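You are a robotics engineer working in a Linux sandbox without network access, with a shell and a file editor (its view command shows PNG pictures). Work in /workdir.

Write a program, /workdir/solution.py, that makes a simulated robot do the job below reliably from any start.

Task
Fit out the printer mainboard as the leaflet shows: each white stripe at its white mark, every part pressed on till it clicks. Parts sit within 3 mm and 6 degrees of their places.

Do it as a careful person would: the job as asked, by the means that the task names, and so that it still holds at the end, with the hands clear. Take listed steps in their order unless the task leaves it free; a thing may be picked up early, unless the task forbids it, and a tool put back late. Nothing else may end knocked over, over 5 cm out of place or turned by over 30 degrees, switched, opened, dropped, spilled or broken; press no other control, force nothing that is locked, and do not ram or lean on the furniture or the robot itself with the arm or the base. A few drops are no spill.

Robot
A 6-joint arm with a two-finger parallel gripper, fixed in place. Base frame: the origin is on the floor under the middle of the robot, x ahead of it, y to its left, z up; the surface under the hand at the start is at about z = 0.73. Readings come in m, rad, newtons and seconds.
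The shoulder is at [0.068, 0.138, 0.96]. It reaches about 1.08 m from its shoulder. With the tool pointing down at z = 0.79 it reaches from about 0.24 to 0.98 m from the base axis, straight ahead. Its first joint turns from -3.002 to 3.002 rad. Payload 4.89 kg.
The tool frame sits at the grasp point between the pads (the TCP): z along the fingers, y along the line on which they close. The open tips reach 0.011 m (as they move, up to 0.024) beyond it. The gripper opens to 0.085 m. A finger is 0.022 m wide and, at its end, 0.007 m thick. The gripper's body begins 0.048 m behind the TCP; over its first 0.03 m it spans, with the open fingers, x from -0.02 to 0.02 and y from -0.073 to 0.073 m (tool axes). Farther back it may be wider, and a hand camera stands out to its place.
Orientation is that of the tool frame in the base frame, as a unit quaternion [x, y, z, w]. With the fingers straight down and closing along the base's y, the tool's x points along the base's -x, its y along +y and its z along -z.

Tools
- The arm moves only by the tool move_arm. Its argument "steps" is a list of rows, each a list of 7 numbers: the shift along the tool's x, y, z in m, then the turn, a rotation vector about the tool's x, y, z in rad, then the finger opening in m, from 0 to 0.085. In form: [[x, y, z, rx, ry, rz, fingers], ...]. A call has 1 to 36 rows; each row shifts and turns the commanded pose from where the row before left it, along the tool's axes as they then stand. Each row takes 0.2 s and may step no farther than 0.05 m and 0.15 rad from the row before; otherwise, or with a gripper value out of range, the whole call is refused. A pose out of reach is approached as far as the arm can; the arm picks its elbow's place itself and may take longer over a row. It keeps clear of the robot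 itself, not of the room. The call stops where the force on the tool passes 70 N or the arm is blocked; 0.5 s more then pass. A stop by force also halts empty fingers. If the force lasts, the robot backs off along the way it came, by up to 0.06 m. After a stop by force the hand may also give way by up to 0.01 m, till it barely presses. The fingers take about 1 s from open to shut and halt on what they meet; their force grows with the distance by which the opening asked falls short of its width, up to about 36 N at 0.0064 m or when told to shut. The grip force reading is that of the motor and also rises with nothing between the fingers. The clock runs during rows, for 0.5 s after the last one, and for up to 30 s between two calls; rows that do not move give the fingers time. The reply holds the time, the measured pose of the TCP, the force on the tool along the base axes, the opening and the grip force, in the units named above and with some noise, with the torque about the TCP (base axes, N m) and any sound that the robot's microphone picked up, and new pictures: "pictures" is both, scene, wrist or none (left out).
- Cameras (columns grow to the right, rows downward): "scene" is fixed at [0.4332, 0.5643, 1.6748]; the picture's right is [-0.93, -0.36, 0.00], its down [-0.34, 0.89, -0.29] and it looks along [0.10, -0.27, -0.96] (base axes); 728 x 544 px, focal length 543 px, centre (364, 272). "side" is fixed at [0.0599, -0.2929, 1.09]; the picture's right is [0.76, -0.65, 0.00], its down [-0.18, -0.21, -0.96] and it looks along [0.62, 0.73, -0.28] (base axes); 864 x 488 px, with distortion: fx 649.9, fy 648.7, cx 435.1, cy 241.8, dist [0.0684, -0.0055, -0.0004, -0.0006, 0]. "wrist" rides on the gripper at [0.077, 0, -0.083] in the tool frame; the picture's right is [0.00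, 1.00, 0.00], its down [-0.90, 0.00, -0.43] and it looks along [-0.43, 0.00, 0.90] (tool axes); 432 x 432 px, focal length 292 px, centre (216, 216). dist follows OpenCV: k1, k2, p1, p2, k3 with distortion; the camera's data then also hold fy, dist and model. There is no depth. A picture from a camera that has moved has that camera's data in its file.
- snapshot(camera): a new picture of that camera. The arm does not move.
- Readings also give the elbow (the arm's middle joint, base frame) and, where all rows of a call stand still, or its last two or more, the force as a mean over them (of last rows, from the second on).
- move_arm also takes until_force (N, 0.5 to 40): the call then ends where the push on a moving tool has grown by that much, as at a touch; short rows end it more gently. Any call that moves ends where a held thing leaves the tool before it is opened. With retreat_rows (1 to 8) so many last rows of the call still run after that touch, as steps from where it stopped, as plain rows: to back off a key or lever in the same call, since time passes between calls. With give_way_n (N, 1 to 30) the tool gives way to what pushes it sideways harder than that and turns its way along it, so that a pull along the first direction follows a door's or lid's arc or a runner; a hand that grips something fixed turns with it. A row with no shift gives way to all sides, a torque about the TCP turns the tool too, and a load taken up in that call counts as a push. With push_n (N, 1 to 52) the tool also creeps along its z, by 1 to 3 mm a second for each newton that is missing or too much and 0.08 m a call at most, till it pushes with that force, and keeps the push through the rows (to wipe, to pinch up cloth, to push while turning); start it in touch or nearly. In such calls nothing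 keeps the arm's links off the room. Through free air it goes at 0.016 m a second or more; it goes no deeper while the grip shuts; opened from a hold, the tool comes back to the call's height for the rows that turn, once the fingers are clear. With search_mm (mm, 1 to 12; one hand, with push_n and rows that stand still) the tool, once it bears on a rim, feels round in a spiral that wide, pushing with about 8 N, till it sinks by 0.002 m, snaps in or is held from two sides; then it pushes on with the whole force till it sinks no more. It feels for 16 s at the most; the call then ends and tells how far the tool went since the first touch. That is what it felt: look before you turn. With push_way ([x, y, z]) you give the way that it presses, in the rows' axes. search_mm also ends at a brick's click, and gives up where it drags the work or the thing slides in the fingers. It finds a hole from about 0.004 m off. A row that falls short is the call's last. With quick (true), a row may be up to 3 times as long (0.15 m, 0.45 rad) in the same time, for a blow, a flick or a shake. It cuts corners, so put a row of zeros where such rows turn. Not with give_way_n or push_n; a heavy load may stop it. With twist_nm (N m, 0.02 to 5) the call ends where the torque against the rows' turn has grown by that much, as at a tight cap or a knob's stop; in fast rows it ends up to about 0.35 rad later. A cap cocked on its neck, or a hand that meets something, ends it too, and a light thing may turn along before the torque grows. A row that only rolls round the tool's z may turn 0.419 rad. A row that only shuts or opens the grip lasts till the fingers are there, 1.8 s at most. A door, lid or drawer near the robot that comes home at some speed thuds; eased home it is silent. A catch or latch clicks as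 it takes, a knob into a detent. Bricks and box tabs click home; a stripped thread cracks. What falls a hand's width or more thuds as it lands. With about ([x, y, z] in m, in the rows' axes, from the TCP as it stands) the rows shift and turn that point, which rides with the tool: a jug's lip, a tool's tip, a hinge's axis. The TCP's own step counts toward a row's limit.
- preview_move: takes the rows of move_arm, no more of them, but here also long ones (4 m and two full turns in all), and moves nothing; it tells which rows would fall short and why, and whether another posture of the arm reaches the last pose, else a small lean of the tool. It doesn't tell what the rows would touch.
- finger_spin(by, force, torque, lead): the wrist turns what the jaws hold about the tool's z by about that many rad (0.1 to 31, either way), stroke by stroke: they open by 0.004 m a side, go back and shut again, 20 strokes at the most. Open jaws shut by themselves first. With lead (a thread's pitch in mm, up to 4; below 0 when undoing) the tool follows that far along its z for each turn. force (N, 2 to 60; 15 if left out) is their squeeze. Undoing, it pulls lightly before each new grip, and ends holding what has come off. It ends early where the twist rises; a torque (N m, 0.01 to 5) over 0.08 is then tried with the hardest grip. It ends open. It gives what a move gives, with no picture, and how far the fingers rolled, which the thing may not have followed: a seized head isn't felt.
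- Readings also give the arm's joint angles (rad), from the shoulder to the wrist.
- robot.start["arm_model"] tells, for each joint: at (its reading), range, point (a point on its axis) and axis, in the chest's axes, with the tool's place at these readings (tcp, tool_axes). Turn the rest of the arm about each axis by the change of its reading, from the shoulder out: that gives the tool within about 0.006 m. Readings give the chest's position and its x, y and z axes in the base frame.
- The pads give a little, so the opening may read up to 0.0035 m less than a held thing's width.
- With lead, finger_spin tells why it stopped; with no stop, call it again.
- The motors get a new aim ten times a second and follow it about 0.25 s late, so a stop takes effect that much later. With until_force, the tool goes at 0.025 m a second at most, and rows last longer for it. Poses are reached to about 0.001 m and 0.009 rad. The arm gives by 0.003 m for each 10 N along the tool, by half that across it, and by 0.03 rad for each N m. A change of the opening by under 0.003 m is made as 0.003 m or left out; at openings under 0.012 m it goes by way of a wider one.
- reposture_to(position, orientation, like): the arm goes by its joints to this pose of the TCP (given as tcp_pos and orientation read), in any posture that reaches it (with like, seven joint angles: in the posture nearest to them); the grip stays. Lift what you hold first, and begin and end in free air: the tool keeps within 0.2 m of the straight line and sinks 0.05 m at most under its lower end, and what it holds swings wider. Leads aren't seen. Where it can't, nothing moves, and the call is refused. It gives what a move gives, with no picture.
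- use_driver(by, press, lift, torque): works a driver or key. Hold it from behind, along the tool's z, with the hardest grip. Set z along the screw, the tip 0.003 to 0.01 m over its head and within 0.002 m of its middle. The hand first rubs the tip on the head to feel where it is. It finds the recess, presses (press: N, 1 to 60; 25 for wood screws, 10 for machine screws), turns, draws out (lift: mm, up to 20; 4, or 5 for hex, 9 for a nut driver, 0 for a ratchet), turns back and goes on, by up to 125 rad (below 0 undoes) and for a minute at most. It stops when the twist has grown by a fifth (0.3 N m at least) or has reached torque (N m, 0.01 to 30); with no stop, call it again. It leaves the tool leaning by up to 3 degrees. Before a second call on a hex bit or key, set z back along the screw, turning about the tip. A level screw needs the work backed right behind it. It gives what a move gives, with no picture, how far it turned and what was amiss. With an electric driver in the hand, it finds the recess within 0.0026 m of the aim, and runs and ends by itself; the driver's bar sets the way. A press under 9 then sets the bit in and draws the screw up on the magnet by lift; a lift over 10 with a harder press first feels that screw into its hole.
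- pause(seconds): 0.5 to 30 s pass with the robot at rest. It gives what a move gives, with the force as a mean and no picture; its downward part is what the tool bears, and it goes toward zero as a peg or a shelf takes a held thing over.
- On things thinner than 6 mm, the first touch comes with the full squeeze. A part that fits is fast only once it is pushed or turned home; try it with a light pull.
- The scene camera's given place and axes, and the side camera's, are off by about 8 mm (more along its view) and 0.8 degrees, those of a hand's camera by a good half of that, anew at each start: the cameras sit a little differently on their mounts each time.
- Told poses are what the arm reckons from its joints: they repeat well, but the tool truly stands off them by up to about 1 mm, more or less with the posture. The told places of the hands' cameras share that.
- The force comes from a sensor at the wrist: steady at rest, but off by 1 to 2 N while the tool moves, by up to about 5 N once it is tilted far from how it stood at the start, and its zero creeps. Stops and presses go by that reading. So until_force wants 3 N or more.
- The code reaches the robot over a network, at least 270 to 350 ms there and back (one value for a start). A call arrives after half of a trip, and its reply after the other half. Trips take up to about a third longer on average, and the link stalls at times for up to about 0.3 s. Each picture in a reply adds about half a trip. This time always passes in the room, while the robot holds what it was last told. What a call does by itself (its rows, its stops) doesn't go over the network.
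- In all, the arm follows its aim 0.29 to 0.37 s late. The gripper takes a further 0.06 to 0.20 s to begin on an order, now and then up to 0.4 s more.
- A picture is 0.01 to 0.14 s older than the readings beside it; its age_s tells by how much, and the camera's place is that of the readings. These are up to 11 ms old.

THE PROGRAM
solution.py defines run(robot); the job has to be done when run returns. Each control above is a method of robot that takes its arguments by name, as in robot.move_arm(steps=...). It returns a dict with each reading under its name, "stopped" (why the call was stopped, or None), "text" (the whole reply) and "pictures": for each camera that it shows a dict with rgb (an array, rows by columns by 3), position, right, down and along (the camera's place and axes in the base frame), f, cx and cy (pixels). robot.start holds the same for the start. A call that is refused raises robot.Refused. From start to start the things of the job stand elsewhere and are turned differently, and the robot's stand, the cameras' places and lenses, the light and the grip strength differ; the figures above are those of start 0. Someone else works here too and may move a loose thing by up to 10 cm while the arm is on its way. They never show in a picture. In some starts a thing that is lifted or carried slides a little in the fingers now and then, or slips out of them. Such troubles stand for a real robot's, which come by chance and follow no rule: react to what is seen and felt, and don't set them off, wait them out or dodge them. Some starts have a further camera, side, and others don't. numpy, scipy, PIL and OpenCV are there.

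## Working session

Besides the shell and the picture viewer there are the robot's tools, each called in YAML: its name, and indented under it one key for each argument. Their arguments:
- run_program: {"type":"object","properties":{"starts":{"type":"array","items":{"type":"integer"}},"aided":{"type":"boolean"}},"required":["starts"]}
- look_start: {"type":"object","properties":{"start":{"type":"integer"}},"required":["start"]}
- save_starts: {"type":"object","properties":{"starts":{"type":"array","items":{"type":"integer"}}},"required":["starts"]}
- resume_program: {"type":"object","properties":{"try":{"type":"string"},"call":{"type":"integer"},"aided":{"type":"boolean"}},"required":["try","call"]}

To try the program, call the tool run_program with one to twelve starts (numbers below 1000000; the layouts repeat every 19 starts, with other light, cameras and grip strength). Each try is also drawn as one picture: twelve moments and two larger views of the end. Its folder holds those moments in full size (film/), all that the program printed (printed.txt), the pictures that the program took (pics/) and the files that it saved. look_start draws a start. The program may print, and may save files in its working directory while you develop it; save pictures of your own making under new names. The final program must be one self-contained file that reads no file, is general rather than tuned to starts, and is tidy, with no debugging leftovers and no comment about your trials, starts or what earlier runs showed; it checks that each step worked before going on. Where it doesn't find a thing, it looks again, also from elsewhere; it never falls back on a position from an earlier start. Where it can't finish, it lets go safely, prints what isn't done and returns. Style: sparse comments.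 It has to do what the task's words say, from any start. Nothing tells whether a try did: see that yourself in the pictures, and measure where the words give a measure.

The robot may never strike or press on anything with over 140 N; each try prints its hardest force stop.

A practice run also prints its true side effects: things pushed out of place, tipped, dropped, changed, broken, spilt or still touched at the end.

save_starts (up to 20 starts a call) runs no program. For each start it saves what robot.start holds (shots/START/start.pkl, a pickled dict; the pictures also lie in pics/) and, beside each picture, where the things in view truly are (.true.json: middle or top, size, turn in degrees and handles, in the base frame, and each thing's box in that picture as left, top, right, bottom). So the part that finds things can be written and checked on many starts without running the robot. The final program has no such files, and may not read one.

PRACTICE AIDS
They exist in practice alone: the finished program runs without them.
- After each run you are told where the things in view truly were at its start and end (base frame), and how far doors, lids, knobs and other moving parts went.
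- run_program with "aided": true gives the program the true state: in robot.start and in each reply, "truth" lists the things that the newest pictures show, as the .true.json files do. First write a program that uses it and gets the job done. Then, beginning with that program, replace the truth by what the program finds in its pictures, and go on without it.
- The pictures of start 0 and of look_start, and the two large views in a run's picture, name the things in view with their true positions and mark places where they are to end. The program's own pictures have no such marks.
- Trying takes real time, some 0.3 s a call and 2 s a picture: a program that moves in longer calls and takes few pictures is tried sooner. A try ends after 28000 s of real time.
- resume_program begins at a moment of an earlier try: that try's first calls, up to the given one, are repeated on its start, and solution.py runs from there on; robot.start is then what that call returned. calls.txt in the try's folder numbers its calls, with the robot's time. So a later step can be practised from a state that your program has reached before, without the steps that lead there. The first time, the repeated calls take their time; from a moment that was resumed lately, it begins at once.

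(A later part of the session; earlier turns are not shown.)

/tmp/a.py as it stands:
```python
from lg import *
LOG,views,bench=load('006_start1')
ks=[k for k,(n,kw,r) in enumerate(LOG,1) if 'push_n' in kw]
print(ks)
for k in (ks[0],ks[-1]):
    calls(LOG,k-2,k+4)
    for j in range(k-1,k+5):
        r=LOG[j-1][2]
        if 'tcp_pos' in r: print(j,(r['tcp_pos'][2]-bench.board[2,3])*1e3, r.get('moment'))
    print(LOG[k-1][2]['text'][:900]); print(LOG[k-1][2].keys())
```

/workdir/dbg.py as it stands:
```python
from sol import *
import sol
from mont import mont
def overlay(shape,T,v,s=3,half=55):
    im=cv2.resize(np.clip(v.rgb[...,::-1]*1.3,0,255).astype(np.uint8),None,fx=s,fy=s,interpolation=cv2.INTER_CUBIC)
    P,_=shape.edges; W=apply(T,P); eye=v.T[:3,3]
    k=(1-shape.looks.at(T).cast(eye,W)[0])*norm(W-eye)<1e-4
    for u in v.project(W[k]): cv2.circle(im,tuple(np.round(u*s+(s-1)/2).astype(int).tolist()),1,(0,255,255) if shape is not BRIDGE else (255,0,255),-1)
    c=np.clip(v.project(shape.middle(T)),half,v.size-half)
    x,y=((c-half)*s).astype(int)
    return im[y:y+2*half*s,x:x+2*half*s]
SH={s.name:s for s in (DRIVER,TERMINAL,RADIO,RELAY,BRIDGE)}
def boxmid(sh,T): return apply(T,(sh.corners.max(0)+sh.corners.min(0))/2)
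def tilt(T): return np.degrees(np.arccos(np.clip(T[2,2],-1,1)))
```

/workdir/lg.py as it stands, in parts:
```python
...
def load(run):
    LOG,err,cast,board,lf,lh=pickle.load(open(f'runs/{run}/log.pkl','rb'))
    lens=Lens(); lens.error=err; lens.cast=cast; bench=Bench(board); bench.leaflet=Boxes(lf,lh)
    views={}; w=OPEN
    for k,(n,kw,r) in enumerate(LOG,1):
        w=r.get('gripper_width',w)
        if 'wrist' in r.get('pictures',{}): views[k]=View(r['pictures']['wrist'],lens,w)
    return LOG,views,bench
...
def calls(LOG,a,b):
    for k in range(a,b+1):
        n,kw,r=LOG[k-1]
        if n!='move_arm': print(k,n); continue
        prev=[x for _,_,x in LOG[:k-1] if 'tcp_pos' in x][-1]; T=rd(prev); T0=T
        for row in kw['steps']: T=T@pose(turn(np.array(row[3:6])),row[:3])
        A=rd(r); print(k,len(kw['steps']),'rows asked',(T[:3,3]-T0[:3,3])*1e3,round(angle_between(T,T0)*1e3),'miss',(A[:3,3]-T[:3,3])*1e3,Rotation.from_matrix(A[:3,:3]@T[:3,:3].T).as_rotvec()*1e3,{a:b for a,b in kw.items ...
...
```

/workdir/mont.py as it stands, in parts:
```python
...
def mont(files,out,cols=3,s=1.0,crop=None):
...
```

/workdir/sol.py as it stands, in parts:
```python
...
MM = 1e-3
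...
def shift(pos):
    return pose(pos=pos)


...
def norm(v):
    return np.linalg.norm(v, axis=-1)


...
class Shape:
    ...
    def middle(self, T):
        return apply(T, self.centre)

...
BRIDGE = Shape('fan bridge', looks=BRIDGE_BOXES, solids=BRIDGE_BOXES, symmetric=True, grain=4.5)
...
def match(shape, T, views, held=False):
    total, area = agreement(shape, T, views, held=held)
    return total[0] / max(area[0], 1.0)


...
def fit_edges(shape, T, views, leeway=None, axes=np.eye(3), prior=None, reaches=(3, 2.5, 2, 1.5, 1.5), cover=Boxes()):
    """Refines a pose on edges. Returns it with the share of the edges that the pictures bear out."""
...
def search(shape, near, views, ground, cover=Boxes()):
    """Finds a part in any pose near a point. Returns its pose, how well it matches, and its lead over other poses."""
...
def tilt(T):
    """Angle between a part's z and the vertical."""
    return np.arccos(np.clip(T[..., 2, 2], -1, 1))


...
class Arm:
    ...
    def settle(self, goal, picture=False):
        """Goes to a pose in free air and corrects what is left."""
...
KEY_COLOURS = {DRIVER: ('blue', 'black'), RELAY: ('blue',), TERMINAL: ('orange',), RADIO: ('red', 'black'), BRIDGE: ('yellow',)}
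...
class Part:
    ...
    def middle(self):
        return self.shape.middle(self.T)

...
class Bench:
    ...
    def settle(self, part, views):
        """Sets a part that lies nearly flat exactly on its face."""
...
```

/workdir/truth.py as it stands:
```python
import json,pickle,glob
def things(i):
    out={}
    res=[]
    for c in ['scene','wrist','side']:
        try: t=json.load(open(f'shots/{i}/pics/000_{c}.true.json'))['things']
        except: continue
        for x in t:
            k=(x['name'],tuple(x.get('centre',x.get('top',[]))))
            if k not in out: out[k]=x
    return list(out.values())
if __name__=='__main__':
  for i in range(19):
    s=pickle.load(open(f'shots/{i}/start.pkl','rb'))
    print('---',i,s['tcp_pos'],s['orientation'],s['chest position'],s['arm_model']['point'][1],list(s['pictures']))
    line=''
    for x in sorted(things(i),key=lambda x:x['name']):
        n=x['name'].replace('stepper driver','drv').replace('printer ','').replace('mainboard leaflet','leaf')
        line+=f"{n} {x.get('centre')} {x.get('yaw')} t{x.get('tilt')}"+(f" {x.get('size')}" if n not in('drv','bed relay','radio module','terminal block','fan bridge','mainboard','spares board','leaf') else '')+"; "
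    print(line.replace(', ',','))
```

```bash
cd /workdir; echo $PYTHONPATH; cp /tmp/a.py t_a.py; python3 t_a.py
```

```text
[87, 133, 210, 264, 293, 321, 352, 381]
85 snapshot
86 10 rows asked [ 0.2  0.2 -9.2] 8 miss [ 0.2 -0.1  2.5] [-0.4  0.9 -4.4] {'until_force': 4} t 214.3 w 0.0128 F [0.0, -0.2, 0.6] STOP
87 11 rows asked [-0.  0.  0.] 0 miss [ 0.1  0.1 -1.5] [ 2. -6. -0.] {'push_n': 32} t 217.5 w 0.0128 F [-5.4, -0.7, 31.6] 
88 snapshot
89 1 rows asked [0. 0. 0.] 0 miss [0. 0. 0.] [-0. -2. -0.] {} t 220.3 w 0.02 F [0.2, -0.1, 0.2] 
90 3 rows asked [-0.  -0.2 15. ] 0 miss [ -0.8  -0.1 -14.6] [ 0. -0.  0.] {} t 221.9 w 0.02 F [0.0, -0.2, 0.1] 
91 2 rows asked [-0.  -0.2 24.6] 0 miss [0.  0.3 0.3] [ 0.  0. -0.] {} t 223.3 w 0.02 F [-0.4, -0.5, 0.0] 
86 36.673747395533304 [0.06, -0.01, 0.01]
87 35.17374739553336 [-0.01, 0.16, 0.02]
89 35.17374739553336 [0.02, 0.03, 0.02]
90 35.57374739553332 [0.04, 0.01, -0.01]
91 60.47374739553335 [0.08, -0.06, -0.01]
time_s: 217.5
tcp_pos: [0.6418, 0.281, 0.782]
orientation: [0.004, 1.0, 0.005, 0.0]
force: [-5.4, -0.7, 31.6]
mean force: [-4.88, -1.02, 26.82]
moment: [-0.01, 0.16, 0.02]
gripper_width: 0.0128
finger_force: 31.6
joint angles: [0.237, 0.642, 0.0, 1.714, 2.358, 1.56, 0.246]
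elbow: [0.306, 0.0671, 1.2999]
joints allow a turn about the tool's z of: [2.793, -3.316]
chest position: [-0.0008, -0.0002, 0.96]
chest axes: [[1.0, 0.0, 0.0008], [0.0, 1.0, 0.0003], [-0.0008, -0.0003, 1.0]]
heard: snap
dict_keys(['stopped', 'text', 'time_s', 'tcp_pos', 'orientation', 'force', 'mean force', 'moment', 'gripper_width', 'finger_force', 'joint angles', 'elbow', "joints allow a turn about the tool's z of", 'chest position', 'chest axes', 'heard', 'truth', 'pictures'])
379 snapshot
380 10 rows asked [  0.2   0.5 -10. ] 11 miss [ 0.3 -0.2  2.9] [-3.1  0.9 -0.5] {'until_force': 4} t 846.7 w 0.04 F [0.5, -0.1, 0.6] STOP
381 11 rows asked [-0.  0.  0.] 0 miss [ 0.1  0.2 -2.2] [-2. -2. -2.] {'push_n': 32} t 850.0 w 0.04 F [-9.8, -1.8, 33.1] 
382 snapshot
383 1 rows asked [0. 0. 0.] 0 miss [0.  0.1 0. ] [ 0. -2. -0.] {} t 853.4 w 0.0468 F [-0.1, -0.3, -1.0] 
384 3 rows asked [ 0. -0. 15.] 0 miss [  0.2  -0.3 -15.1] [6. 6. 0.] {} t 855.0 w 0.0468 F [0.5, 0.3, -0.2] 
385 1 rows asked [ 0.  -0.   3.8] 0 miss [-0.1  0.   0.4] [ 0. -0. -0.] {} t 856.2 w 0.0468 F [0.2, 0.2, -1.0] 
380 58.27374739553337 [0.02, -0.02, 0.01]
381 56.07374739553328 [-0.07, 0.14, -0.08]
383 56.07374739553328 [0.05, -0.01, 0.02]
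384 55.973747395533294 [-0.03, 0.07, 0.02]
385 60.17374739553338 [-0.03, 0.04, 0.0]
time_s: 850.0
tcp_pos: [0.6411, 0.2306, 0.8029]
orientation: [-0.002, 1.0, 0.001, -0.001]
force: [-9.8, -1.8, 33.1]
mean force: [-7.61, -1.42, 26.44]
moment: [-0.07, 0.14, -0.08]
gripper_width: 0.04
finger_force: 28.5
joint angles: [0.162, 0.572, 0.0, 1.768, 2.339, 1.569, 0.157]
elbow: [0.286, 0.044, 1.317]
joints allow a turn about the tool's z of: [2.793, -3.142]
chest position: [-0.001, -0.0004, 0.9599]
chest axes: [[1.0, 0.0, 0.0009], [0.0, 1.0, 0.0003], [-0.0009, -0.0003, 1.0]]
heard: snap
dict_keys(['stopped', 'text', 'time_s', 'tcp_pos', 'orientation', 'force', 'mean force', 'moment', 'gripper_width', 'finger_force', 'joint angles', 'elbow', "joints allow a turn about the tool's z of", 'chest position', 'chest axes', 'heard', 'truth', 'pictures'])
```

```bash
cd /workdir; cat > t_pre.py <<'E'
from lg import *
import sys
out=[]
for run in ('006_start0','006_start1','006_start3','006_start16'):
    LOG,views,bench=load(run)
    ks=sorted(views)
    for i,k in enumerate(ks):
        n,kw,r=LOG[k-1]
        prev=LOG[k-2][2]
        if n=='snapshot' and prev.get('finger_force',0)<3 and views[k].opening<0.08 and LOG[ks[i-1]-1][0]=='move_arm':
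            ts=[t for t in r['truth'] if t['name'] in SH]
            if not ts: continue
            t=min(ts,key=lambda t:norm(np.array(t['centre'])-views[k].tool[:3,3]))
            sh=SH[t['name']]
            T,score,lead=search(sh,np.array(t['centre']),[views[ks[i-2]],views[ks[i-1]]],bench.ground)
            p=Part(sh,T); bench.settle(p,[views[ks[i-2]],views[ks[i-1]]])
            out.append((run,k,sh.name,p.T,score))
pickle.dump(out,open('pre.pkl','wb')); print(len(out))
E
time python3 t_pre.py
cat > t_pre2.py <<'E'
from lg import *
out=pickle.load(open('pre.pkl','rb')); cache={}; ims=[]
rng=np.random.default_rng(0)
for run,k,name,T,score in out:
    if run not in cache: cache={run:load(run)}
    v=cache[run][1][k]; sh=SH[name]
    leeway = (2 * MM, 2 * MM, 0.05 * MM, 1e-3, 1e-3, 0.03)
    def m(T0):
        T1,s=fit_edges(sh,T0,[v],leeway,reaches=(4,3,2,1.5))
        return s,match(sh,T1,[v]),norm(sh.middle(T1)-sh.middle(T0))*1e3
    a=m(T); b=np.array([m(shift(d*np.array([np.cos(x),np.sin(x),0]))@T) for d in (6*MM,12*MM,30*MM) for x in rng.uniform(0,6.3,4)])
    b=b[b[:,2]<3]
    print(run[4:],k,name[:3],'%.2f t%.0f'%(score,tilt(T)),'sup %.2f match %.2f d %.1f'%a,'| moved: max sup %.2f max match %.2f max sum %.2f'%(b[:,0].max(),b[:,1].max(),(b[:,0]+0.5*b[:,1]).max()))
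    if a[0]<0.35 or a[1]<0.15: ims.append(overlay(sh,T,v,2,80))
cv2.imwrite('m.png',mont(ims,5))
E
time python3 t_pre2.py
```

```text
85
start0 24 ste 1.13 t90 sup 0.61 match 1.00 d 0.3 | moved: max sup 0.12 max match 0.55 max sum 0.34
start0 41 ste 1.14 t90 sup 0.86 match 0.74 d 0.4 | moved: max sup 0.44 max match 0.18 max sum 0.53
start0 63 ste 1.14 t0 sup 0.74 match 0.63 d 0.3 | moved: max sup 0.29 max match 0.25 max sum 0.41
start0 98 ste 1.16 t90 sup 0.65 match 0.77 d 0.4 | moved: max sup 0.18 max match 0.15 max sum 0.24
start0 122 ste 1.16 t90 sup 0.75 match 0.16 d 0.6 | moved: max sup 0.34 max match -0.21 max sum 0.23
start0 144 ste 1.11 t0 sup 0.75 match 0.64 d 0.2 | moved: max sup 0.29 max match 0.13 max sum 0.35
start0 175 ste 1.14 t99 sup 0.84 match 0.98 d 0.5 | moved: max sup 0.35 max match 0.62 max sum 0.66
start0 199 ste 1.15 t90 sup 0.68 match -0.18 d 0.7 | moved: max sup 0.36 max match -0.36 max sum 0.17
start0 210 ste 1.21 t90 sup 0.69 match -0.29 d 0.4 | moved: max sup 0.34 max match -0.41 max sum 0.13
start0 220 ste 1.18 t90 sup 0.63 match -0.31 d 0.5 | moved: max sup 0.36 max match -0.29 max sum 0.10
start0 230 ste 1.16 t90 sup 0.66 match -0.20 d 0.4 | moved: max sup 0.17 max match -0.41 max sum -0.04
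start0 240 ste 1.18 t90 sup 0.70 match -0.19 d 0.3 | moved: max sup 0.10 max match -0.48 max sum -0.16
start0 251 ste 1.18 t90 sup 0.67 match -0.33 d 0.5 | moved: max sup 0.18 max match -0.30 max sum -0.02
start0 263 ste 1.15 t90 sup 0.64 match -0.22 d 0.2 | moved: max sup 0.25 max match -0.00 max sum 0.10
start0 275 ste 1.17 t90 sup 0.68 match -0.25 d 0.2 | moved: max sup 0.26 max match -0.32 max sum 0.03
start0 285 ste 1.15 t90 sup 0.76 match -0.09 d 0.4 | moved: max sup 0.37 max match -0.31 max sum 0.21
start0 297 ter 1.18 t0 sup 0.88 match 0.84 d 0.5 | moved: max sup 0.12 max match -0.34 max sum -0.07
start0 318 ter 1.15 t0 sup 0.92 match 0.87 d 0.4 | moved: max sup 0.54 max match 0.53 max sum 0.80
start0 347 rad 0.98 t0 sup 0.74 match 0.53 d 0.0 | moved: max sup 0.37 max match 0.04 max sum 0.39
start0 374 bed 1.17 t0 sup 0.93 match 1.01 d 0.2 | moved: max sup 0.27 max match 0.23 max sum 0.34
start0 402 fan 1.08 t0 sup 0.76 match 0.81 d 0.3 | moved: max sup 0.40 max match 0.67 max sum 0.73
start1 24 ste 1.18 t90 sup 0.62 match 0.79 d 0.4 | moved: max sup 0.18 max match 0.36 max sum 0.36
start1 48 ste 1.14 t90 sup 0.49 match 0.45 d 0.5 | moved: max sup 0.13 max match -0.08 max sum 0.07
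start1 72 ste 0.97 t0 sup 0.74 match 0.70 d 0.1 | moved: max sup 0.29 max match 0.17 max sum 0.38
start1 99 ste 1.20 t90 sup 0.53 match 0.51 d 0.4 | moved: max sup 0.24 max match 0.15 max sum 0.26
start1 120 ste 1.04 t0 sup 0.67 match 0.60 d 0.2 | moved: max sup 0.23 max match 0.14 max sum 0.27
start1 147 ste 1.13 t90 sup 0.72 match 0.59 d 0.2 | moved: max sup 0.32 max match 0.25 max sum 0.42
start1 169 ste 1.16 t90 sup 0.37 match 0.38 d 0.7 | moved: max sup 0.17 max match 0.03 max sum 0.19
start1 193 ste 0.94 t0 sup 0.61 match 0.64 d 0.1 | moved: max sup 0.25 max match 0.21 max sum 0.35
start1 224 ste 1.13 t90 sup 0.49 match 0.40 d 0.2 | moved: max sup 0.14 max match -0.21 max sum 0.01
start1 248 ste 1.09 t0 sup 0.69 match 0.73 d 0.2 | moved: max sup 0.26 max match 0.20 max sum 0.37
start1 277 ter 1.08 t25 sup 0.94 match 1.02 d 0.1 | moved: max sup 0.47 max match 0.49 max sum 0.72
start1 306 rad 0.99 t0 sup 0.73 match 0.58 d 0.5 | moved: max sup 0.23 max match -0.04 max sum 0.21
start1 335 bed 1.17 t0 sup 0.90 match 1.00 d 0.2 | moved: max sup 0.27 max match 0.19 max sum 0.34
start1 366 fan 1.04 t0 sup 0.80 match 0.86 d 0.3 | moved: max sup 0.41 max match 0.71 max sum 0.76
start3 22 ste 1.12 t90 sup 0.26 match -0.74 d 0.2 | moved: max sup 0.12 max match -0.52 max sum -0.15
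start3 34 ste 1.12 t90 sup 0.27 match -0.73 d 0.1 | moved: max sup 0.21 max match -0.45 max sum -0.18
start3 46 ste 1.11 t90 sup 0.26 match -0.78 d 0.1 | moved: max sup 0.15 max match -0.59 max sum -0.14
start3 58 ste 1.14 t90 sup 0.28 match -0.82 d 0.2 | moved: max sup 0.13 max match 0.00 max sum 0.00
start3 70 ste 1.10 t90 sup 0.26 match -0.78 d 0.3 | moved: max sup 0.17 max match -0.28 max sum -0.12
start3 81 ste 1.12 t90 sup 0.25 match -0.83 d 0.3 | moved: max sup 0.06 max match -0.79 max sum -0.36
start3 92 ste 1.09 t90 sup 0.26 match -0.75 d 0.1 | moved: max sup 0.20 max match -0.59 max sum -0.17
start3 102 ste 1.13 t90 sup 0.26 match -0.78 d 0.2 | moved: max sup 0.23 max match -0.40 max sum -0.11
start3 112 ste 1.13 t90 sup 0.24 match -0.75 d 0.3 | moved: max sup 0.17 max match -0.41 max sum -0.03
start3 122 ste 1.13 t90 sup 0.23 match -0.73 d 0.4 | moved: max sup 0.14 max match -0.35 max sum -0.04
start3 133 ste 1.12 t90 sup 0.25 match -0.74 d 0.2 | moved: max sup 0.18 max match -0.55 max sum -0.10
start3 145 ste 1.13 t90 sup 0.27 match -0.82 d 0.3 | moved: max sup 0.14 max match -0.42 max sum -0.08
start3 156 ste 1.15 t90 sup 0.24 match -0.79 d 0.2 | moved: max sup 0.13 max match -0.53 max sum -0.20
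start3 168 ste 1.10 t90 sup 0.27 match -0.71 d 0.4 | moved: max sup 0.11 max match -0.00 max sum -0.00
start3 180 ste 1.15 t90 sup 0.25 match -0.75 d 0.0 | moved: max sup 0.16 max match -0.54 max sum -0.10
start3 191 ste 1.13 t90 sup 0.27 match -0.74 d 0.2 | moved: max sup 0.27 max match -0.45 max sum -0.16
start3 203 ste 1.13 t90 sup 0.27 match -0.83 d 0.2 | moved: max sup 0.17 max match -0.39 max sum -0.03
start3 215 ste 1.11 t90 sup 0.27 match -0.81 d 0.2 | moved: max sup 0.25 max match -0.45 max sum -0.09
start3 225 ste 1.12 t90 sup 0.26 match -0.82 d 0.2 | moved: max sup 0.16 max match -0.26 max sum -0.11
start3 237 ste 1.14 t90 sup 0.25 match -0.73 d 0.2 | moved: max sup 0.25 max match -0.65 max sum -0.19
start3 247 ter 1.00 t0 sup 0.77 match 0.67 d 0.4 | moved: max sup 0.32 max match 0.10 max sum 0.37
start3 278 rad 0.99 t0 sup 0.71 match 0.51 d 0.1 | moved: max sup 0.36 max match 0.13 max sum 0.42
start3 309 bed 1.20 t0 sup 0.87 match 1.01 d 0.4 | moved: max sup 0.20 max match 0.26 max sum 0.33
start3 340 fan 1.04 t0 sup 0.64 match 0.85 d 0.2 | moved: max sup 0.32 max match 0.68 max sum 0.66
start16 24 ste 1.16 t90 sup 0.59 match 0.74 d 1.4 | moved: max sup 0.20 max match 0.18 max sum 0.29
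start16 48 ste 1.05 t0 sup 0.81 match 0.69 d 0.2 | moved: max sup 0.46 max match 0.36 max sum 0.64
start16 79 ste 1.13 t90 sup 0.31 match -0.58 d 0.2 | moved: max sup 0.12 max match -0.46 max sum -0.23
start16 89 ste 1.16 t90 sup 0.32 match -0.63 d 0.6 | moved: max sup 0.33 max match -0.28 max sum 0.19
start16 99 ste 1.15 t90 sup 0.30 match -0.67 d 0.3 | moved: max sup 0.16 max match -0.25 max sum 0.03
start16 111 ste 1.21 t90 sup 0.33 match -0.70 d 0.5 | moved: max sup 0.44 max match -0.00 max sum 0.44
start16 123 ste 1.13 t90 sup 0.28 match -0.62 d 1.0 | moved: max sup 0.16 max match -0.57 max sum -0.12
start16 135 ste 1.13 t90 sup 0.31 match -0.70 d 0.4 | moved: max sup 0.15 max match -0.36 max sum -0.12
start16 147 ste 1.14 t90 sup 0.32 match -0.69 d 0.3 | moved: max sup 0.13 max match -0.55 max sum -0.19
start16 158 ste 1.14 t90 sup 0.31 match -0.66 d 0.1 | moved: max sup 0.35 max match -0.08 max sum 0.31
start16 170 ste 1.18 t90 sup 0.34 match -0.47 d 0.6 | moved: max sup 0.16 max match -0.44 max sum -0.08
start16 182 ste 1.15 t90 sup 0.35 match -0.59 d 0.1 | moved: max sup 0.15 max match -0.34 max sum -0.17
start16 194 ste 1.18 t90 sup 0.32 match -0.61 d 0.8 | moved: max sup 0.14 max match -0.45 max sum -0.09
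start16 206 ste 1.16 t90 sup 0.29 match -0.74 d 0.3 | moved: max sup 0.12 max match -0.60 max sum -0.24
start16 218 ste 1.15 t90 sup 0.31 match -0.70 d 0.0 | moved: max sup 0.13 max match -0.63 max sum -0.20
start16 230 ste 1.08 t90 sup 0.34 match -0.65 d 0.3 | moved: max sup 0.11 max match -0.39 max sum -0.19
start16 242 ste 1.14 t90 sup 0.30 match -0.70 d 0.2 | moved: max sup 0.15 max match -0.63 max sum -0.22
start16 254 ter 1.09 t90 sup 0.83 match 0.85 d 0.4 | moved: max sup 0.35 max match 0.55 max sum 0.62
start16 278 ter 1.17 t90 sup 0.85 match 0.90 d 0.5 | moved: max sup 0.43 max match 0.30 max sum 0.57
start16 300 ter 1.14 t0 sup 0.87 match 0.80 d 0.8 | moved: max sup 0.50 max match 0.48 max sum 0.73
start16 331 rad 0.94 t0 sup 0.75 match 0.54 d 0.5 | moved: max sup 0.36 max match 0.07 max sum 0.40
start16 360 bed 1.18 t0 sup 0.96 match 1.01 d 0.5 | moved: max sup 0.26 max match 0.26 max sum 0.39
start16 389 fan 0.74 t72 sup 0.65 match 0.43 d 0.3 | moved: max sup 0.44 max match 0.37 max sum 0.62
start16 412 fan 0.63 t90 sup 0.64 match 0.64 d 0.1 | moved: max sup 0.35 max match 0.43 max sum 0.54
start16 434 fan 0.73 t72 sup 0.53 match 0.59 d 1.1 | moved: max sup 0.30 max match 0.43 max sum 0.46
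start16 457 fan 1.02 t0 sup 0.90 match 0.71 d 0.2 | moved: max sup 0.47 max match 0.59 max sum 0.76
real	1m17.652s
user	1m47.249s
sys	0m3.132s
Traceback (most recent call last):
  File "/workdir/t_pre2.py", line 15, in <module>
    cv2.imwrite('m.png',mont(ims,5))
                        ~~~~^^^^^^^
  File "/workdir/mont.py", line 10, in mont
    cv2.imwrite(out,M)
    ~~~~~~~~~~~^^^^^^^
cv2.error: OpenCV(4.12.0) :-1: error: (-5:Bad argument) in function 'imwrite'
> Overload resolution failed:
>  - Expected 'filename' to be a str or path-like object
>  - Expected 'filename' to be a str or path-like object


real	0m39.924s
user	0m37.055s
sys	0m1.183s
```

```bash
cd /workdir; cat > t_rival.py <<'E'
from lg import *
out=pickle.load(open('pre.pkl','rb')); cache={}; last=None
for run,k,name,T,score in out:
    if run not in cache: cache={run:load(run)}
    LOG,views,bench=cache[run]
    sh=SH[name]
    if last is not None and norm(last-sh.middle(T))<3*MM: continue
    last=sh.middle(T)
    ks=sorted(views); i=ks.index(k); vs=[views[ks[i-2]],views[ks[i-1]]]
    res=[]
    for s in SH.values():
        if s is BRIDGE and sh is not BRIDGE: continue
        if s is not sh and not (set(KEY_COLOURS[s])&set(KEY_COLOURS[sh]) or sh is BRIDGE): continue
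        T1,sc,lead=search(s,sh.middle(T),vs,bench.ground)
        res.append('%s%s %.2f/%.2f/s%.2f'%('*' if s is sh else '',s.name[:3],sc,lead,fit_edges(s,T1,vs,reaches=(1.5,))[1]))
    print(run[4:],k,'t%.0f'%tilt(T),' '.join(res))
E
time python3 t_rival.py
```

```text
start0 24 t90 *ste 1.14/0.34/s0.66 rad 0.31/0.06/s0.24 bed -0.24/0.00/s0.14
start0 41 t90 *ste 1.15/0.28/s0.75 rad -0.09/0.01/s0.19 bed -0.20/0.05/s0.22
start0 63 t0 *ste 1.13/0.39/s0.75 rad -0.35/0.03/s0.09 bed -0.26/0.01/s0.18
start0 98 t90 *ste 1.16/0.38/s0.77 rad 0.01/0.12/s0.20 bed -0.26/0.00/s0.10
start0 122 t90 *ste 1.16/0.39/s0.81 rad -0.12/0.04/s0.18 bed -0.16/0.00/s0.22
start0 144 t0 *ste 1.09/0.39/s0.81 rad -0.32/0.00/s0.04 bed -0.25/0.02/s0.09
start0 175 t99 *ste 1.14/0.43/s0.79 rad -0.12/0.00/s0.21 bed -0.28/0.04/s0.11
start0 199 t90 *ste 1.20/0.44/s0.85 rad -0.06/0.02/s0.12 bed -0.31/0.03/s0.08
start0 297 t0 *ter 1.18/0.52/s0.93
start0 318 t0 *ter 1.13/0.44/s0.87
start0 347 t0 ste -0.10/0.05/s0.20 *rad 0.98/0.58/s0.83
start0 374 t0 ste 0.42/0.05/s0.17 *bed 1.15/0.31/s0.79
start0 402 t0 ste 0.71/0.07/s0.43 ter -0.45/0.06/s0.05 rad 0.83/0.03/s0.47 bed -0.16/0.05/s0.06 *fan 1.08/0.45/s0.77
start1 24 t90 *ste 1.17/0.34/s0.82 rad 0.07/0.07/s0.27 bed -0.27/0.05/s0.19
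start1 48 t90 *ste 1.12/0.36/s0.79 rad -0.16/0.02/s0.21 bed -0.27/0.01/s0.25
start1 99 t90 *ste 1.20/0.42/s0.79 rad -0.03/0.03/s0.22 bed -0.27/0.04/s0.05
start1 120 t0 *ste 1.06/0.52/s0.72 rad -0.29/0.00/s0.17 bed -0.29/0.01/s0.07
start1 147 t90 *ste 1.12/0.35/s0.75 rad -0.14/0.02/s0.18 bed -0.21/0.02/s0.20
start1 169 t90 *ste 1.12/0.37/s0.70 rad -0.04/0.01/s0.08 bed -0.20/0.01/s0.11
start1 224 t90 *ste 1.13/0.31/s0.77 rad -0.16/0.02/s0.24 bed -0.20/0.03/s0.16
start1 248 t0 *ste 1.04/0.55/s0.71 rad -0.27/0.03/s0.09 bed -0.26/0.05/s0.18
start1 277 t25 *ter 1.11/0.48/s0.86
start1 306 t0 ste -0.10/0.09/s0.08 *rad 1.00/0.56/s0.74
start1 335 t0 ste 0.29/0.09/s0.18 *bed 1.21/0.29/s0.75
start1 366 t0 ste 0.69/0.03/s0.24 ter -0.48/0.02/s0.04 rad 0.82/0.06/s0.49 bed -0.25/0.00/s0.06 *fan 1.08/0.30/s0.75
start3 22 t90 *ste 1.12/0.28/s0.66 rad 0.16/0.01/s0.25 bed -0.24/0.05/s0.08
start3 247 t0 *ter 1.02/0.49/s0.82
start3 278 t0 ste -0.16/0.13/s0.07 *rad 0.99/0.63/s0.77
start3 309 t0 ste 0.36/0.09/s0.18 *bed 1.19/0.24/s0.81
start3 340 t0 ste 0.66/0.01/s0.24 ter -0.53/0.00/s0.05 rad 0.80/0.03/s0.49 bed -0.17/0.04/s0.05 *fan 1.03/0.27/s0.71
start16 24 t90 *ste 1.17/0.29/s0.78 rad 0.00/0.02/s0.22 bed -0.31/0.02/s0.16
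start16 48 t0 *ste 0.96/0.48/s0.70 rad -0.24/0.07/s0.20 bed -0.30/0.00/s0.18
start16 79 t90 *ste 1.14/0.34/s0.77 rad 0.16/0.03/s0.30 bed -0.23/0.00/s0.22
start16 254 t90 *ter 1.09/0.10/s0.78
start16 278 t90 *ter 1.17/0.16/s0.91
start16 331 t0 ste -0.25/0.12/s0.18 *rad 0.94/0.63/s0.77
start16 360 t0 ste 0.32/0.04/s0.18 *bed 1.18/0.23/s0.72
start16 389 t72 ste 0.53/0.03/s0.24 ter -0.76/0.04/s0.05 rad 0.49/0.03/s0.29 bed -0.45/0.08/s0.08 *fan 0.65/0.83/s0.66
start16 412 t90 ste 0.72/0.05/s0.39 ter -0.54/0.02/s0.06 rad 0.75/0.03/s0.49 bed -0.17/0.03/s0.08 *fan 0.65/0.33/s0.72
start16 434 t72 ste 0.75/0.03/s0.30 ter -0.65/0.01/s0.03 rad 0.91/0.04/s0.59 bed -0.13/0.05/s0.05 *fan 0.73/0.56/s0.64
start16 457 t0 ste 0.58/0.04/s0.24 ter -0.42/0.06/s0.06 rad 0.70/0.04/s0.40 bed -0.13/0.03/s0.06 *fan 0.98/0.45/s0.78
real	2m2.653s
user	2m39.521s
sys	0m2.261s
```

```bash
cd /workdir; cat > t_a.py <<'E'
from lg import *
for run in ('006_start0','006_start1','006_start16'):
    LOG,views,bench=load(run)
    print([(k,r['heard']) for k,(n,kw,r) in enumerate(LOG,1) if r.get('heard')])
    b=[t for _,_,r in LOG for t in r.get('truth',[]) if t['name']=='printer mainboard']
    print(b[0]['centre'],b[0]['yaw'],b[-1]['centre'],b[-1]['yaw'])
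LOG,views,bench=load('006_start0')
calls(LOG,29,31); calls(LOG,302,304)
print(set(t['name'] for _,_,r in LOG for t in r.get('truth',[])))
E
python3 t_a.py; cat mont.py; python3 truth.py | cut -c1-250 | head -30
```

```text
[(80, 'snap'), (161, 'snap'), (333, 'snap'), (362, 'snap'), (390, 'snap'), (417, 'snap')]
[0.613, 0.28, 0.747] -90.0 [0.614, 0.281, 0.747] -90.0
[(87, 'snap'), (133, 'snap'), (210, 'snap'), (264, 'snap'), (293, 'snap'), (321, 'snap'), (352, 'snap'), (381, 'snap')]
[0.613, 0.23, 0.747] -90.0 [0.614, 0.23, 0.747] -90.0
[(65, 'snap'), (317, 'snap'), (347, 'snap'), (377, 'snap'), (472, 'snap')]
[0.613, 0.28, 0.747] -90.0 [0.614, 0.28, 0.747] -90.0
29 3 rows asked [-0.2  0.2 40.3] 0 miss [0.2 0.3 0.6] [-0. -0. -0.] {} t 91.3 w 0.0228 F [0.2, 0.2, -0.1] 
30 9 rows asked [-51.4   5.8  14.9] 1194 miss [29.3 -3.4 -9.1] [ -2.8  -3.  676. ] {} t 93.0 w 0.0133 F [0.3, 0.0, 0.0] STOP
31 1 rows asked [0. 0. 0.] 0 miss [ 0.1 -0.1  0. ] [0. 0. 0.] {} t 94.5 w 0.0353 F [0.1, 0.1, 0.0] 
302 2 rows asked [-0.1 -0.3 32.7] 0 miss [-0.4  0.5  0.1] [-2.9  6.6  0. ] {} t 765.1 w 0.0338 F [-0.2, 0.0, -0.1] 
303 21 rows asked [  -5.8 -160.5   31.1] 2797 miss [  4.5 111.7 -21.2] [  11.2    3.2 1952.1] {} t 767.4 w 0.0243 F [-0.3, 0.3, -0.2] STOP
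304 1 rows asked [0. 0. 0.] 0 miss [ 0.   0.  -0.1] [1.1 1.7 0. ] {} t 769.0 w 0.0464 F [-0.7, 0.2, -0.2] 
{'fan bridge', 'stepper driver', 'printer mainboard', 'yellow bench cloth', 'radio module', 'mainboard leaflet', 'printer spares board', 'terminal block', 'bed relay', 'pink screen cloth'}
import sys,cv2,numpy as np
def mont(files,out,cols=3,s=1.0,crop=None):
    ims=[cv2.imread(f) if isinstance(f,str) else f for f in files]
    if crop: ims=[i[crop[1]:crop[3],crop[0]:crop[2]] for i in ims]
    ims=[cv2.resize(i,None,fx=s,fy=s,interpolation=cv2.INTER_CUBIC) for i in ims]
    h=max(i.shape[0] for i in ims);w=max(i.shape[1] for i in ims)
    rows=(len(ims)+cols-1)//cols
    M=np.zeros((rows*h,cols*w,3),np.uint8)
    for k,i in enumerate(ims): M[k//cols*h:k//cols*h+i.shape[0],k%cols*w:k%cols*w+i.shape[1]]=i
    cv2.imwrite(out,M)
if __name__=='__main__':
    mont(sys.argv[4:],sys.argv[1],int(sys.argv[2]),float(sys.argv[3]))
--- 0 [0.5505, 0.1071, 0.9785] [0.0, 1.0, -0.001, 0.001] [-0.0, 0.0001, 0.96] [0.0675, 0.1378, 0.0] ['scene', 'wrist', 'side']
bed relay [0.728,0.42,0.75] -76.0 t0; fan bridge [0.729,0.28,0.759] -90.0 t0; leaf [0.927,0.212,0.863] -103.0 t0; mainboard [0.613,0.28,0.747] -90.0 t0; spares board [0.635,0.28,0.737] -90.0 t0; radio module [0.552,0.018,0.746] -94.0 t0; drv [0.708,0
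--- 1 [0.3487, 0.2634, 1.0153] [0.0, 1.0, 0.001, -0.001] [-0.0, 0.0, 0.96] [0.0077, 0.1277, 0.0] ['scene', 'wrist', 'side']
bed relay [0.645,0.038,0.75] -92.0 t0; fan bridge [0.729,0.23,0.759] -90.0 t0; mainboard [0.613,0.23,0.747] -90.0 t0; spares board [0.635,0.23,0.737] -90.0 t0; radio module [0.656,-0.031,0.746] 36.0 t0; drv [0.582,0.467,0.747] 141.0 t90; drv [0.668,0
--- 2 [0.5604, 0.0043, 1.048] [0.0, 1.0, 0.0, 0.0] [0.0001, 0.0, 0.96] [0.0959, 0.1333, 0.0] ['scene', 'wrist', 'side']
bed relay [0.624,0.16,0.75] 131.0 t0; fan bridge [0.679,0.38,0.759] -90.0 t0; radio module [0.529,0.23,0.746] -73.0 t0; drv [0.451,0.523,0.738] -22.0 t100; drv [0.701,0.51,0.747] -43.0 t90; drv [0.567,0.642,0.747] -3.0 t90; drv [0.471,0.573,0.747] 13
--- 3 [0.2274, 0.498, 1.0064] [0.0, 1.0, 0.0, 0.0] [-0.0, 0.0, 0.9599] [-0.0553, 0.0758, 0.0] ['scene', 'wrist', 'side']
bed relay [0.669,0.029,0.75] 128.0 t0; fan bridge [0.679,0.18,0.759] -90.0 t0; radio module [0.488,0.031,0.746] 40.0 t0; drv [0.564,0.478,0.74] 105.0 t180; drv [0.66,0.343,0.747] -170.0 t90; drv [0.471,0.256,0.747] -4.0 t90; drv [0.699,0.406,0.747] 3
--- 4 [0.6063, 0.0711, 1.0465] [0.0, 1.0, 0.001, -0.001] [-0.0001, 0.0001, 0.9599] [0.0761, 0.1371, 0.0] ['scene', 'wrist', 'side']
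bed relay [0.607,0.014,0.75] 78.0 t0; fan bridge [0.679,0.23,0.759] -90.0 t0; leaf [0.869,0.172,0.863] -96.0 t0; mainboard [0.563,0.23,0.747] -90.0 t0; spares board [0.585,0.23,0.737] -90.0 t0; radio module [0.515,0.054,0.746] -158.0 t0; drv [0.509,0
--- 5 [0.4871, 0.3661, 1.0255] [-0.001, 1.0, 0.0, -0.001] [0.0001, -0.0001, 0.96] [-0.0022, 0.1232, 0.0] ['scene', 'wrist', 'side']
bed relay [0.67,0.147,0.75] 107.0 t0; fan bridge [0.679,0.33,0.759] -90.0 t0; leaf [0.849,0.226,0.863] -82.0 t0; mainboard [0.563,0.33,0.747] -90.0 t0; spares board [0.585,0.33,0.737] -90.0 t0; radio module [0.553,0.162,0.746] 162.0 t0; drv [0.47,0.5
--- 6 [0.5571, -0.0623, 1.0735] [0.0, 1.0, 0.0, 0.0] [0.0002, 0.0001, 0.96] [0.1132, 0.1273, 0.0] ['scene', 'wrist', 'side']
bed relay [0.747,0.095,0.75] -28.0 t0; fan bridge [0.746,0.022,0.759] 165.0 t0; radio module [0.621,0.049,0.746] -177.0 t0; drv [0.661,0.395,0.747] 177.0 t90; drv [0.842,0.439,0.747] -25.0 t90; drv [0.602,0.458,0.742] -158.0 t68; drv [0.8,0.495,0.747
--- 7 [0.3968, 0.3533, 0.9974] [0.0, 1.0, 0.001, -0.001] [0.0, -0.0001, 0.9601] [-0.0097, 0.1191, 0.0] ['scene', 'wrist', 'side']
bed relay [0.644,0.021,0.75] -79.0 t0; fan bridge [0.729,0.23,0.759] -90.0 t0; mainboard [0.613,0.23,0.747] -90.0 t0; spares board [0.635,0.23,0.737] -90.0 t0; radio module [0.657,-0.044,0.746] -99.0 t0; drv [0.571,0.357,0.747] -36.0 t90; drv [0.672,
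--- 8 [0.1888, 0.5841, 1.0666] [0.0, 1.0, 0.0, 0.0] [0.0, 0.0001, 0.96] [-0.0647, 0.0592, 0.0] ['scene', 'wrist', 'side']
bed relay [0.765,0.074,0.75] -124.0 t0; fan bridge [0.779,0.28,0.759] -90.0 t0; radio module [0.589,0.008,0.746] 14.0 t0; drv [0.702,0.558,0.747] -36.0 t100; drv [0.769,0.429,0.747] -84.0 t90; drv [0.576,0.516,0.747] 55.0 t90; drv [0.57,0.213,0.747] 
--- 9 [0.536, 0.3272, 1.057] [0.0, 1.0, 0.0, 0.0] [-0.0, 0.0, 0.9601] [0.0104, 0.1288, 0.0] ['scene', 'wrist', 'side']
bed relay [0.766,0.158,0.747] -118.0 t32; fan bridge [0.729,0.33,0.759] -90.0 t0; mainboard [0.613,0.33,0.747] -90.0 t0; spares board [0.635,0.33,0.737] -90.0 t0; radio module [0.629,0.128,0.746] 89.0 t0; drv [0.632,0.551,0.747] -76.0 t90; drv [0.745
--- 10 [0.3132, 0.341, 1.0637] [-0.001, 1.0, 0.0, 0.0] [-0.0, 0.0002, 0.9602] [-0.0193, 0.113, 0.0] ['scene', 'wrist', 'side']
bed relay [0.659,0.005,0.75] 129.0 t0; fan bridge [0.689,0.245,0.759] 76.0 t0; mainboard [0.563,0.18,0.747] -90.0 t0; radio module [0.569,0.03,0.746] -151.0 t0; drv [0.474,0.327,0.747] -41.0 t90; drv [0.681,0.382,0.747] 48.0 t90; drv [0.527,0.426,0.7
--- 11 [0.5579, 0.0542, 1.009] [0.0, 1.0, 0.0, 0.0] [0.0001, 0.0001, 0.9599] [0.0823, 0.1362, 0.0] ['scene', 'wrist', 'side']
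bed relay [0.651,0.133,0.75] 164.0 t0; fan bridge [0.679,0.33,0.759] -90.0 t0; mainboard [0.563,0.33,0.747] -90.0 t0; spares board [0.585,0.33,0.737] -90.0 t0; radio module [0.46,0.371,0.744] 177.0 t38; drv [0.483,0.607,0.747] 150.0 t100; drv [0.682,
--- 12 [0.5552, -0.0798, 1.0839] [0.0, 1.0, 0.0, 0.001] [0.0, 0.0002, 0.9601] [0.1176, 0.1254, 0.0] ['scene', 'wrist', 'side']
bed relay [0.648,0.408,0.75] 44.0 t0; fan bridge [0.679,0.28,0.759] -90.0 t0; radio module [0.545,0.086,0.746] -34.0 t0; drv [0.521,0.529,0.747] -104.0 t90; drv [0.699,0.427,0.747] 4.0 t90; drv [0.471,0.542,0.747] -163.0 t90; drv [0.448,0.259,0.74] 1
--- 13 [0.4597, 0.3378, 0.9843] [0.0, 1.0, -0.001, -0.001] [0.0003, -0.0002, 0.96] [0.0008, 0.1247, 0.0] ['scene', 'wrist', 'side']
bed relay [0.848,0.16,0.75] 116.0 t0; fan bridge [0.829,0.33,0.759] -90.0 t0; mainboard [0.713,0.33,0.747] -90.0 t0; spares board [0.735,0.33,0.737] -90.0 t0; radio module [0.616,0.147,0.746] 150.0 t0; drv [0.595,0.392,0.74] 123.0 t180; drv [0.819,0.
--- 14 [0.4804, -0.0265, 0.9741] [0.0, 1.0, 0.0, 0.0] [-0.0001, 0.0001, 0.96] [0.112, 0.1278, 0.0] ['scene', 'wrist', 'side']
bed relay [0.838,0.131,0.75] 16.0 t0; fan bridge [0.853,0.366,0.759] 95.0 t0; radio module [0.689,0.146,0.746] 149.0 t0; drv [0.677,0.568,0.747] -76.0 t90; drv [0.789,0.525,0.747] 116.0 t90; drv [0.673,0.47,0.747] -8.0 t90; drv [0.839,0.595,0.747] -3
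```

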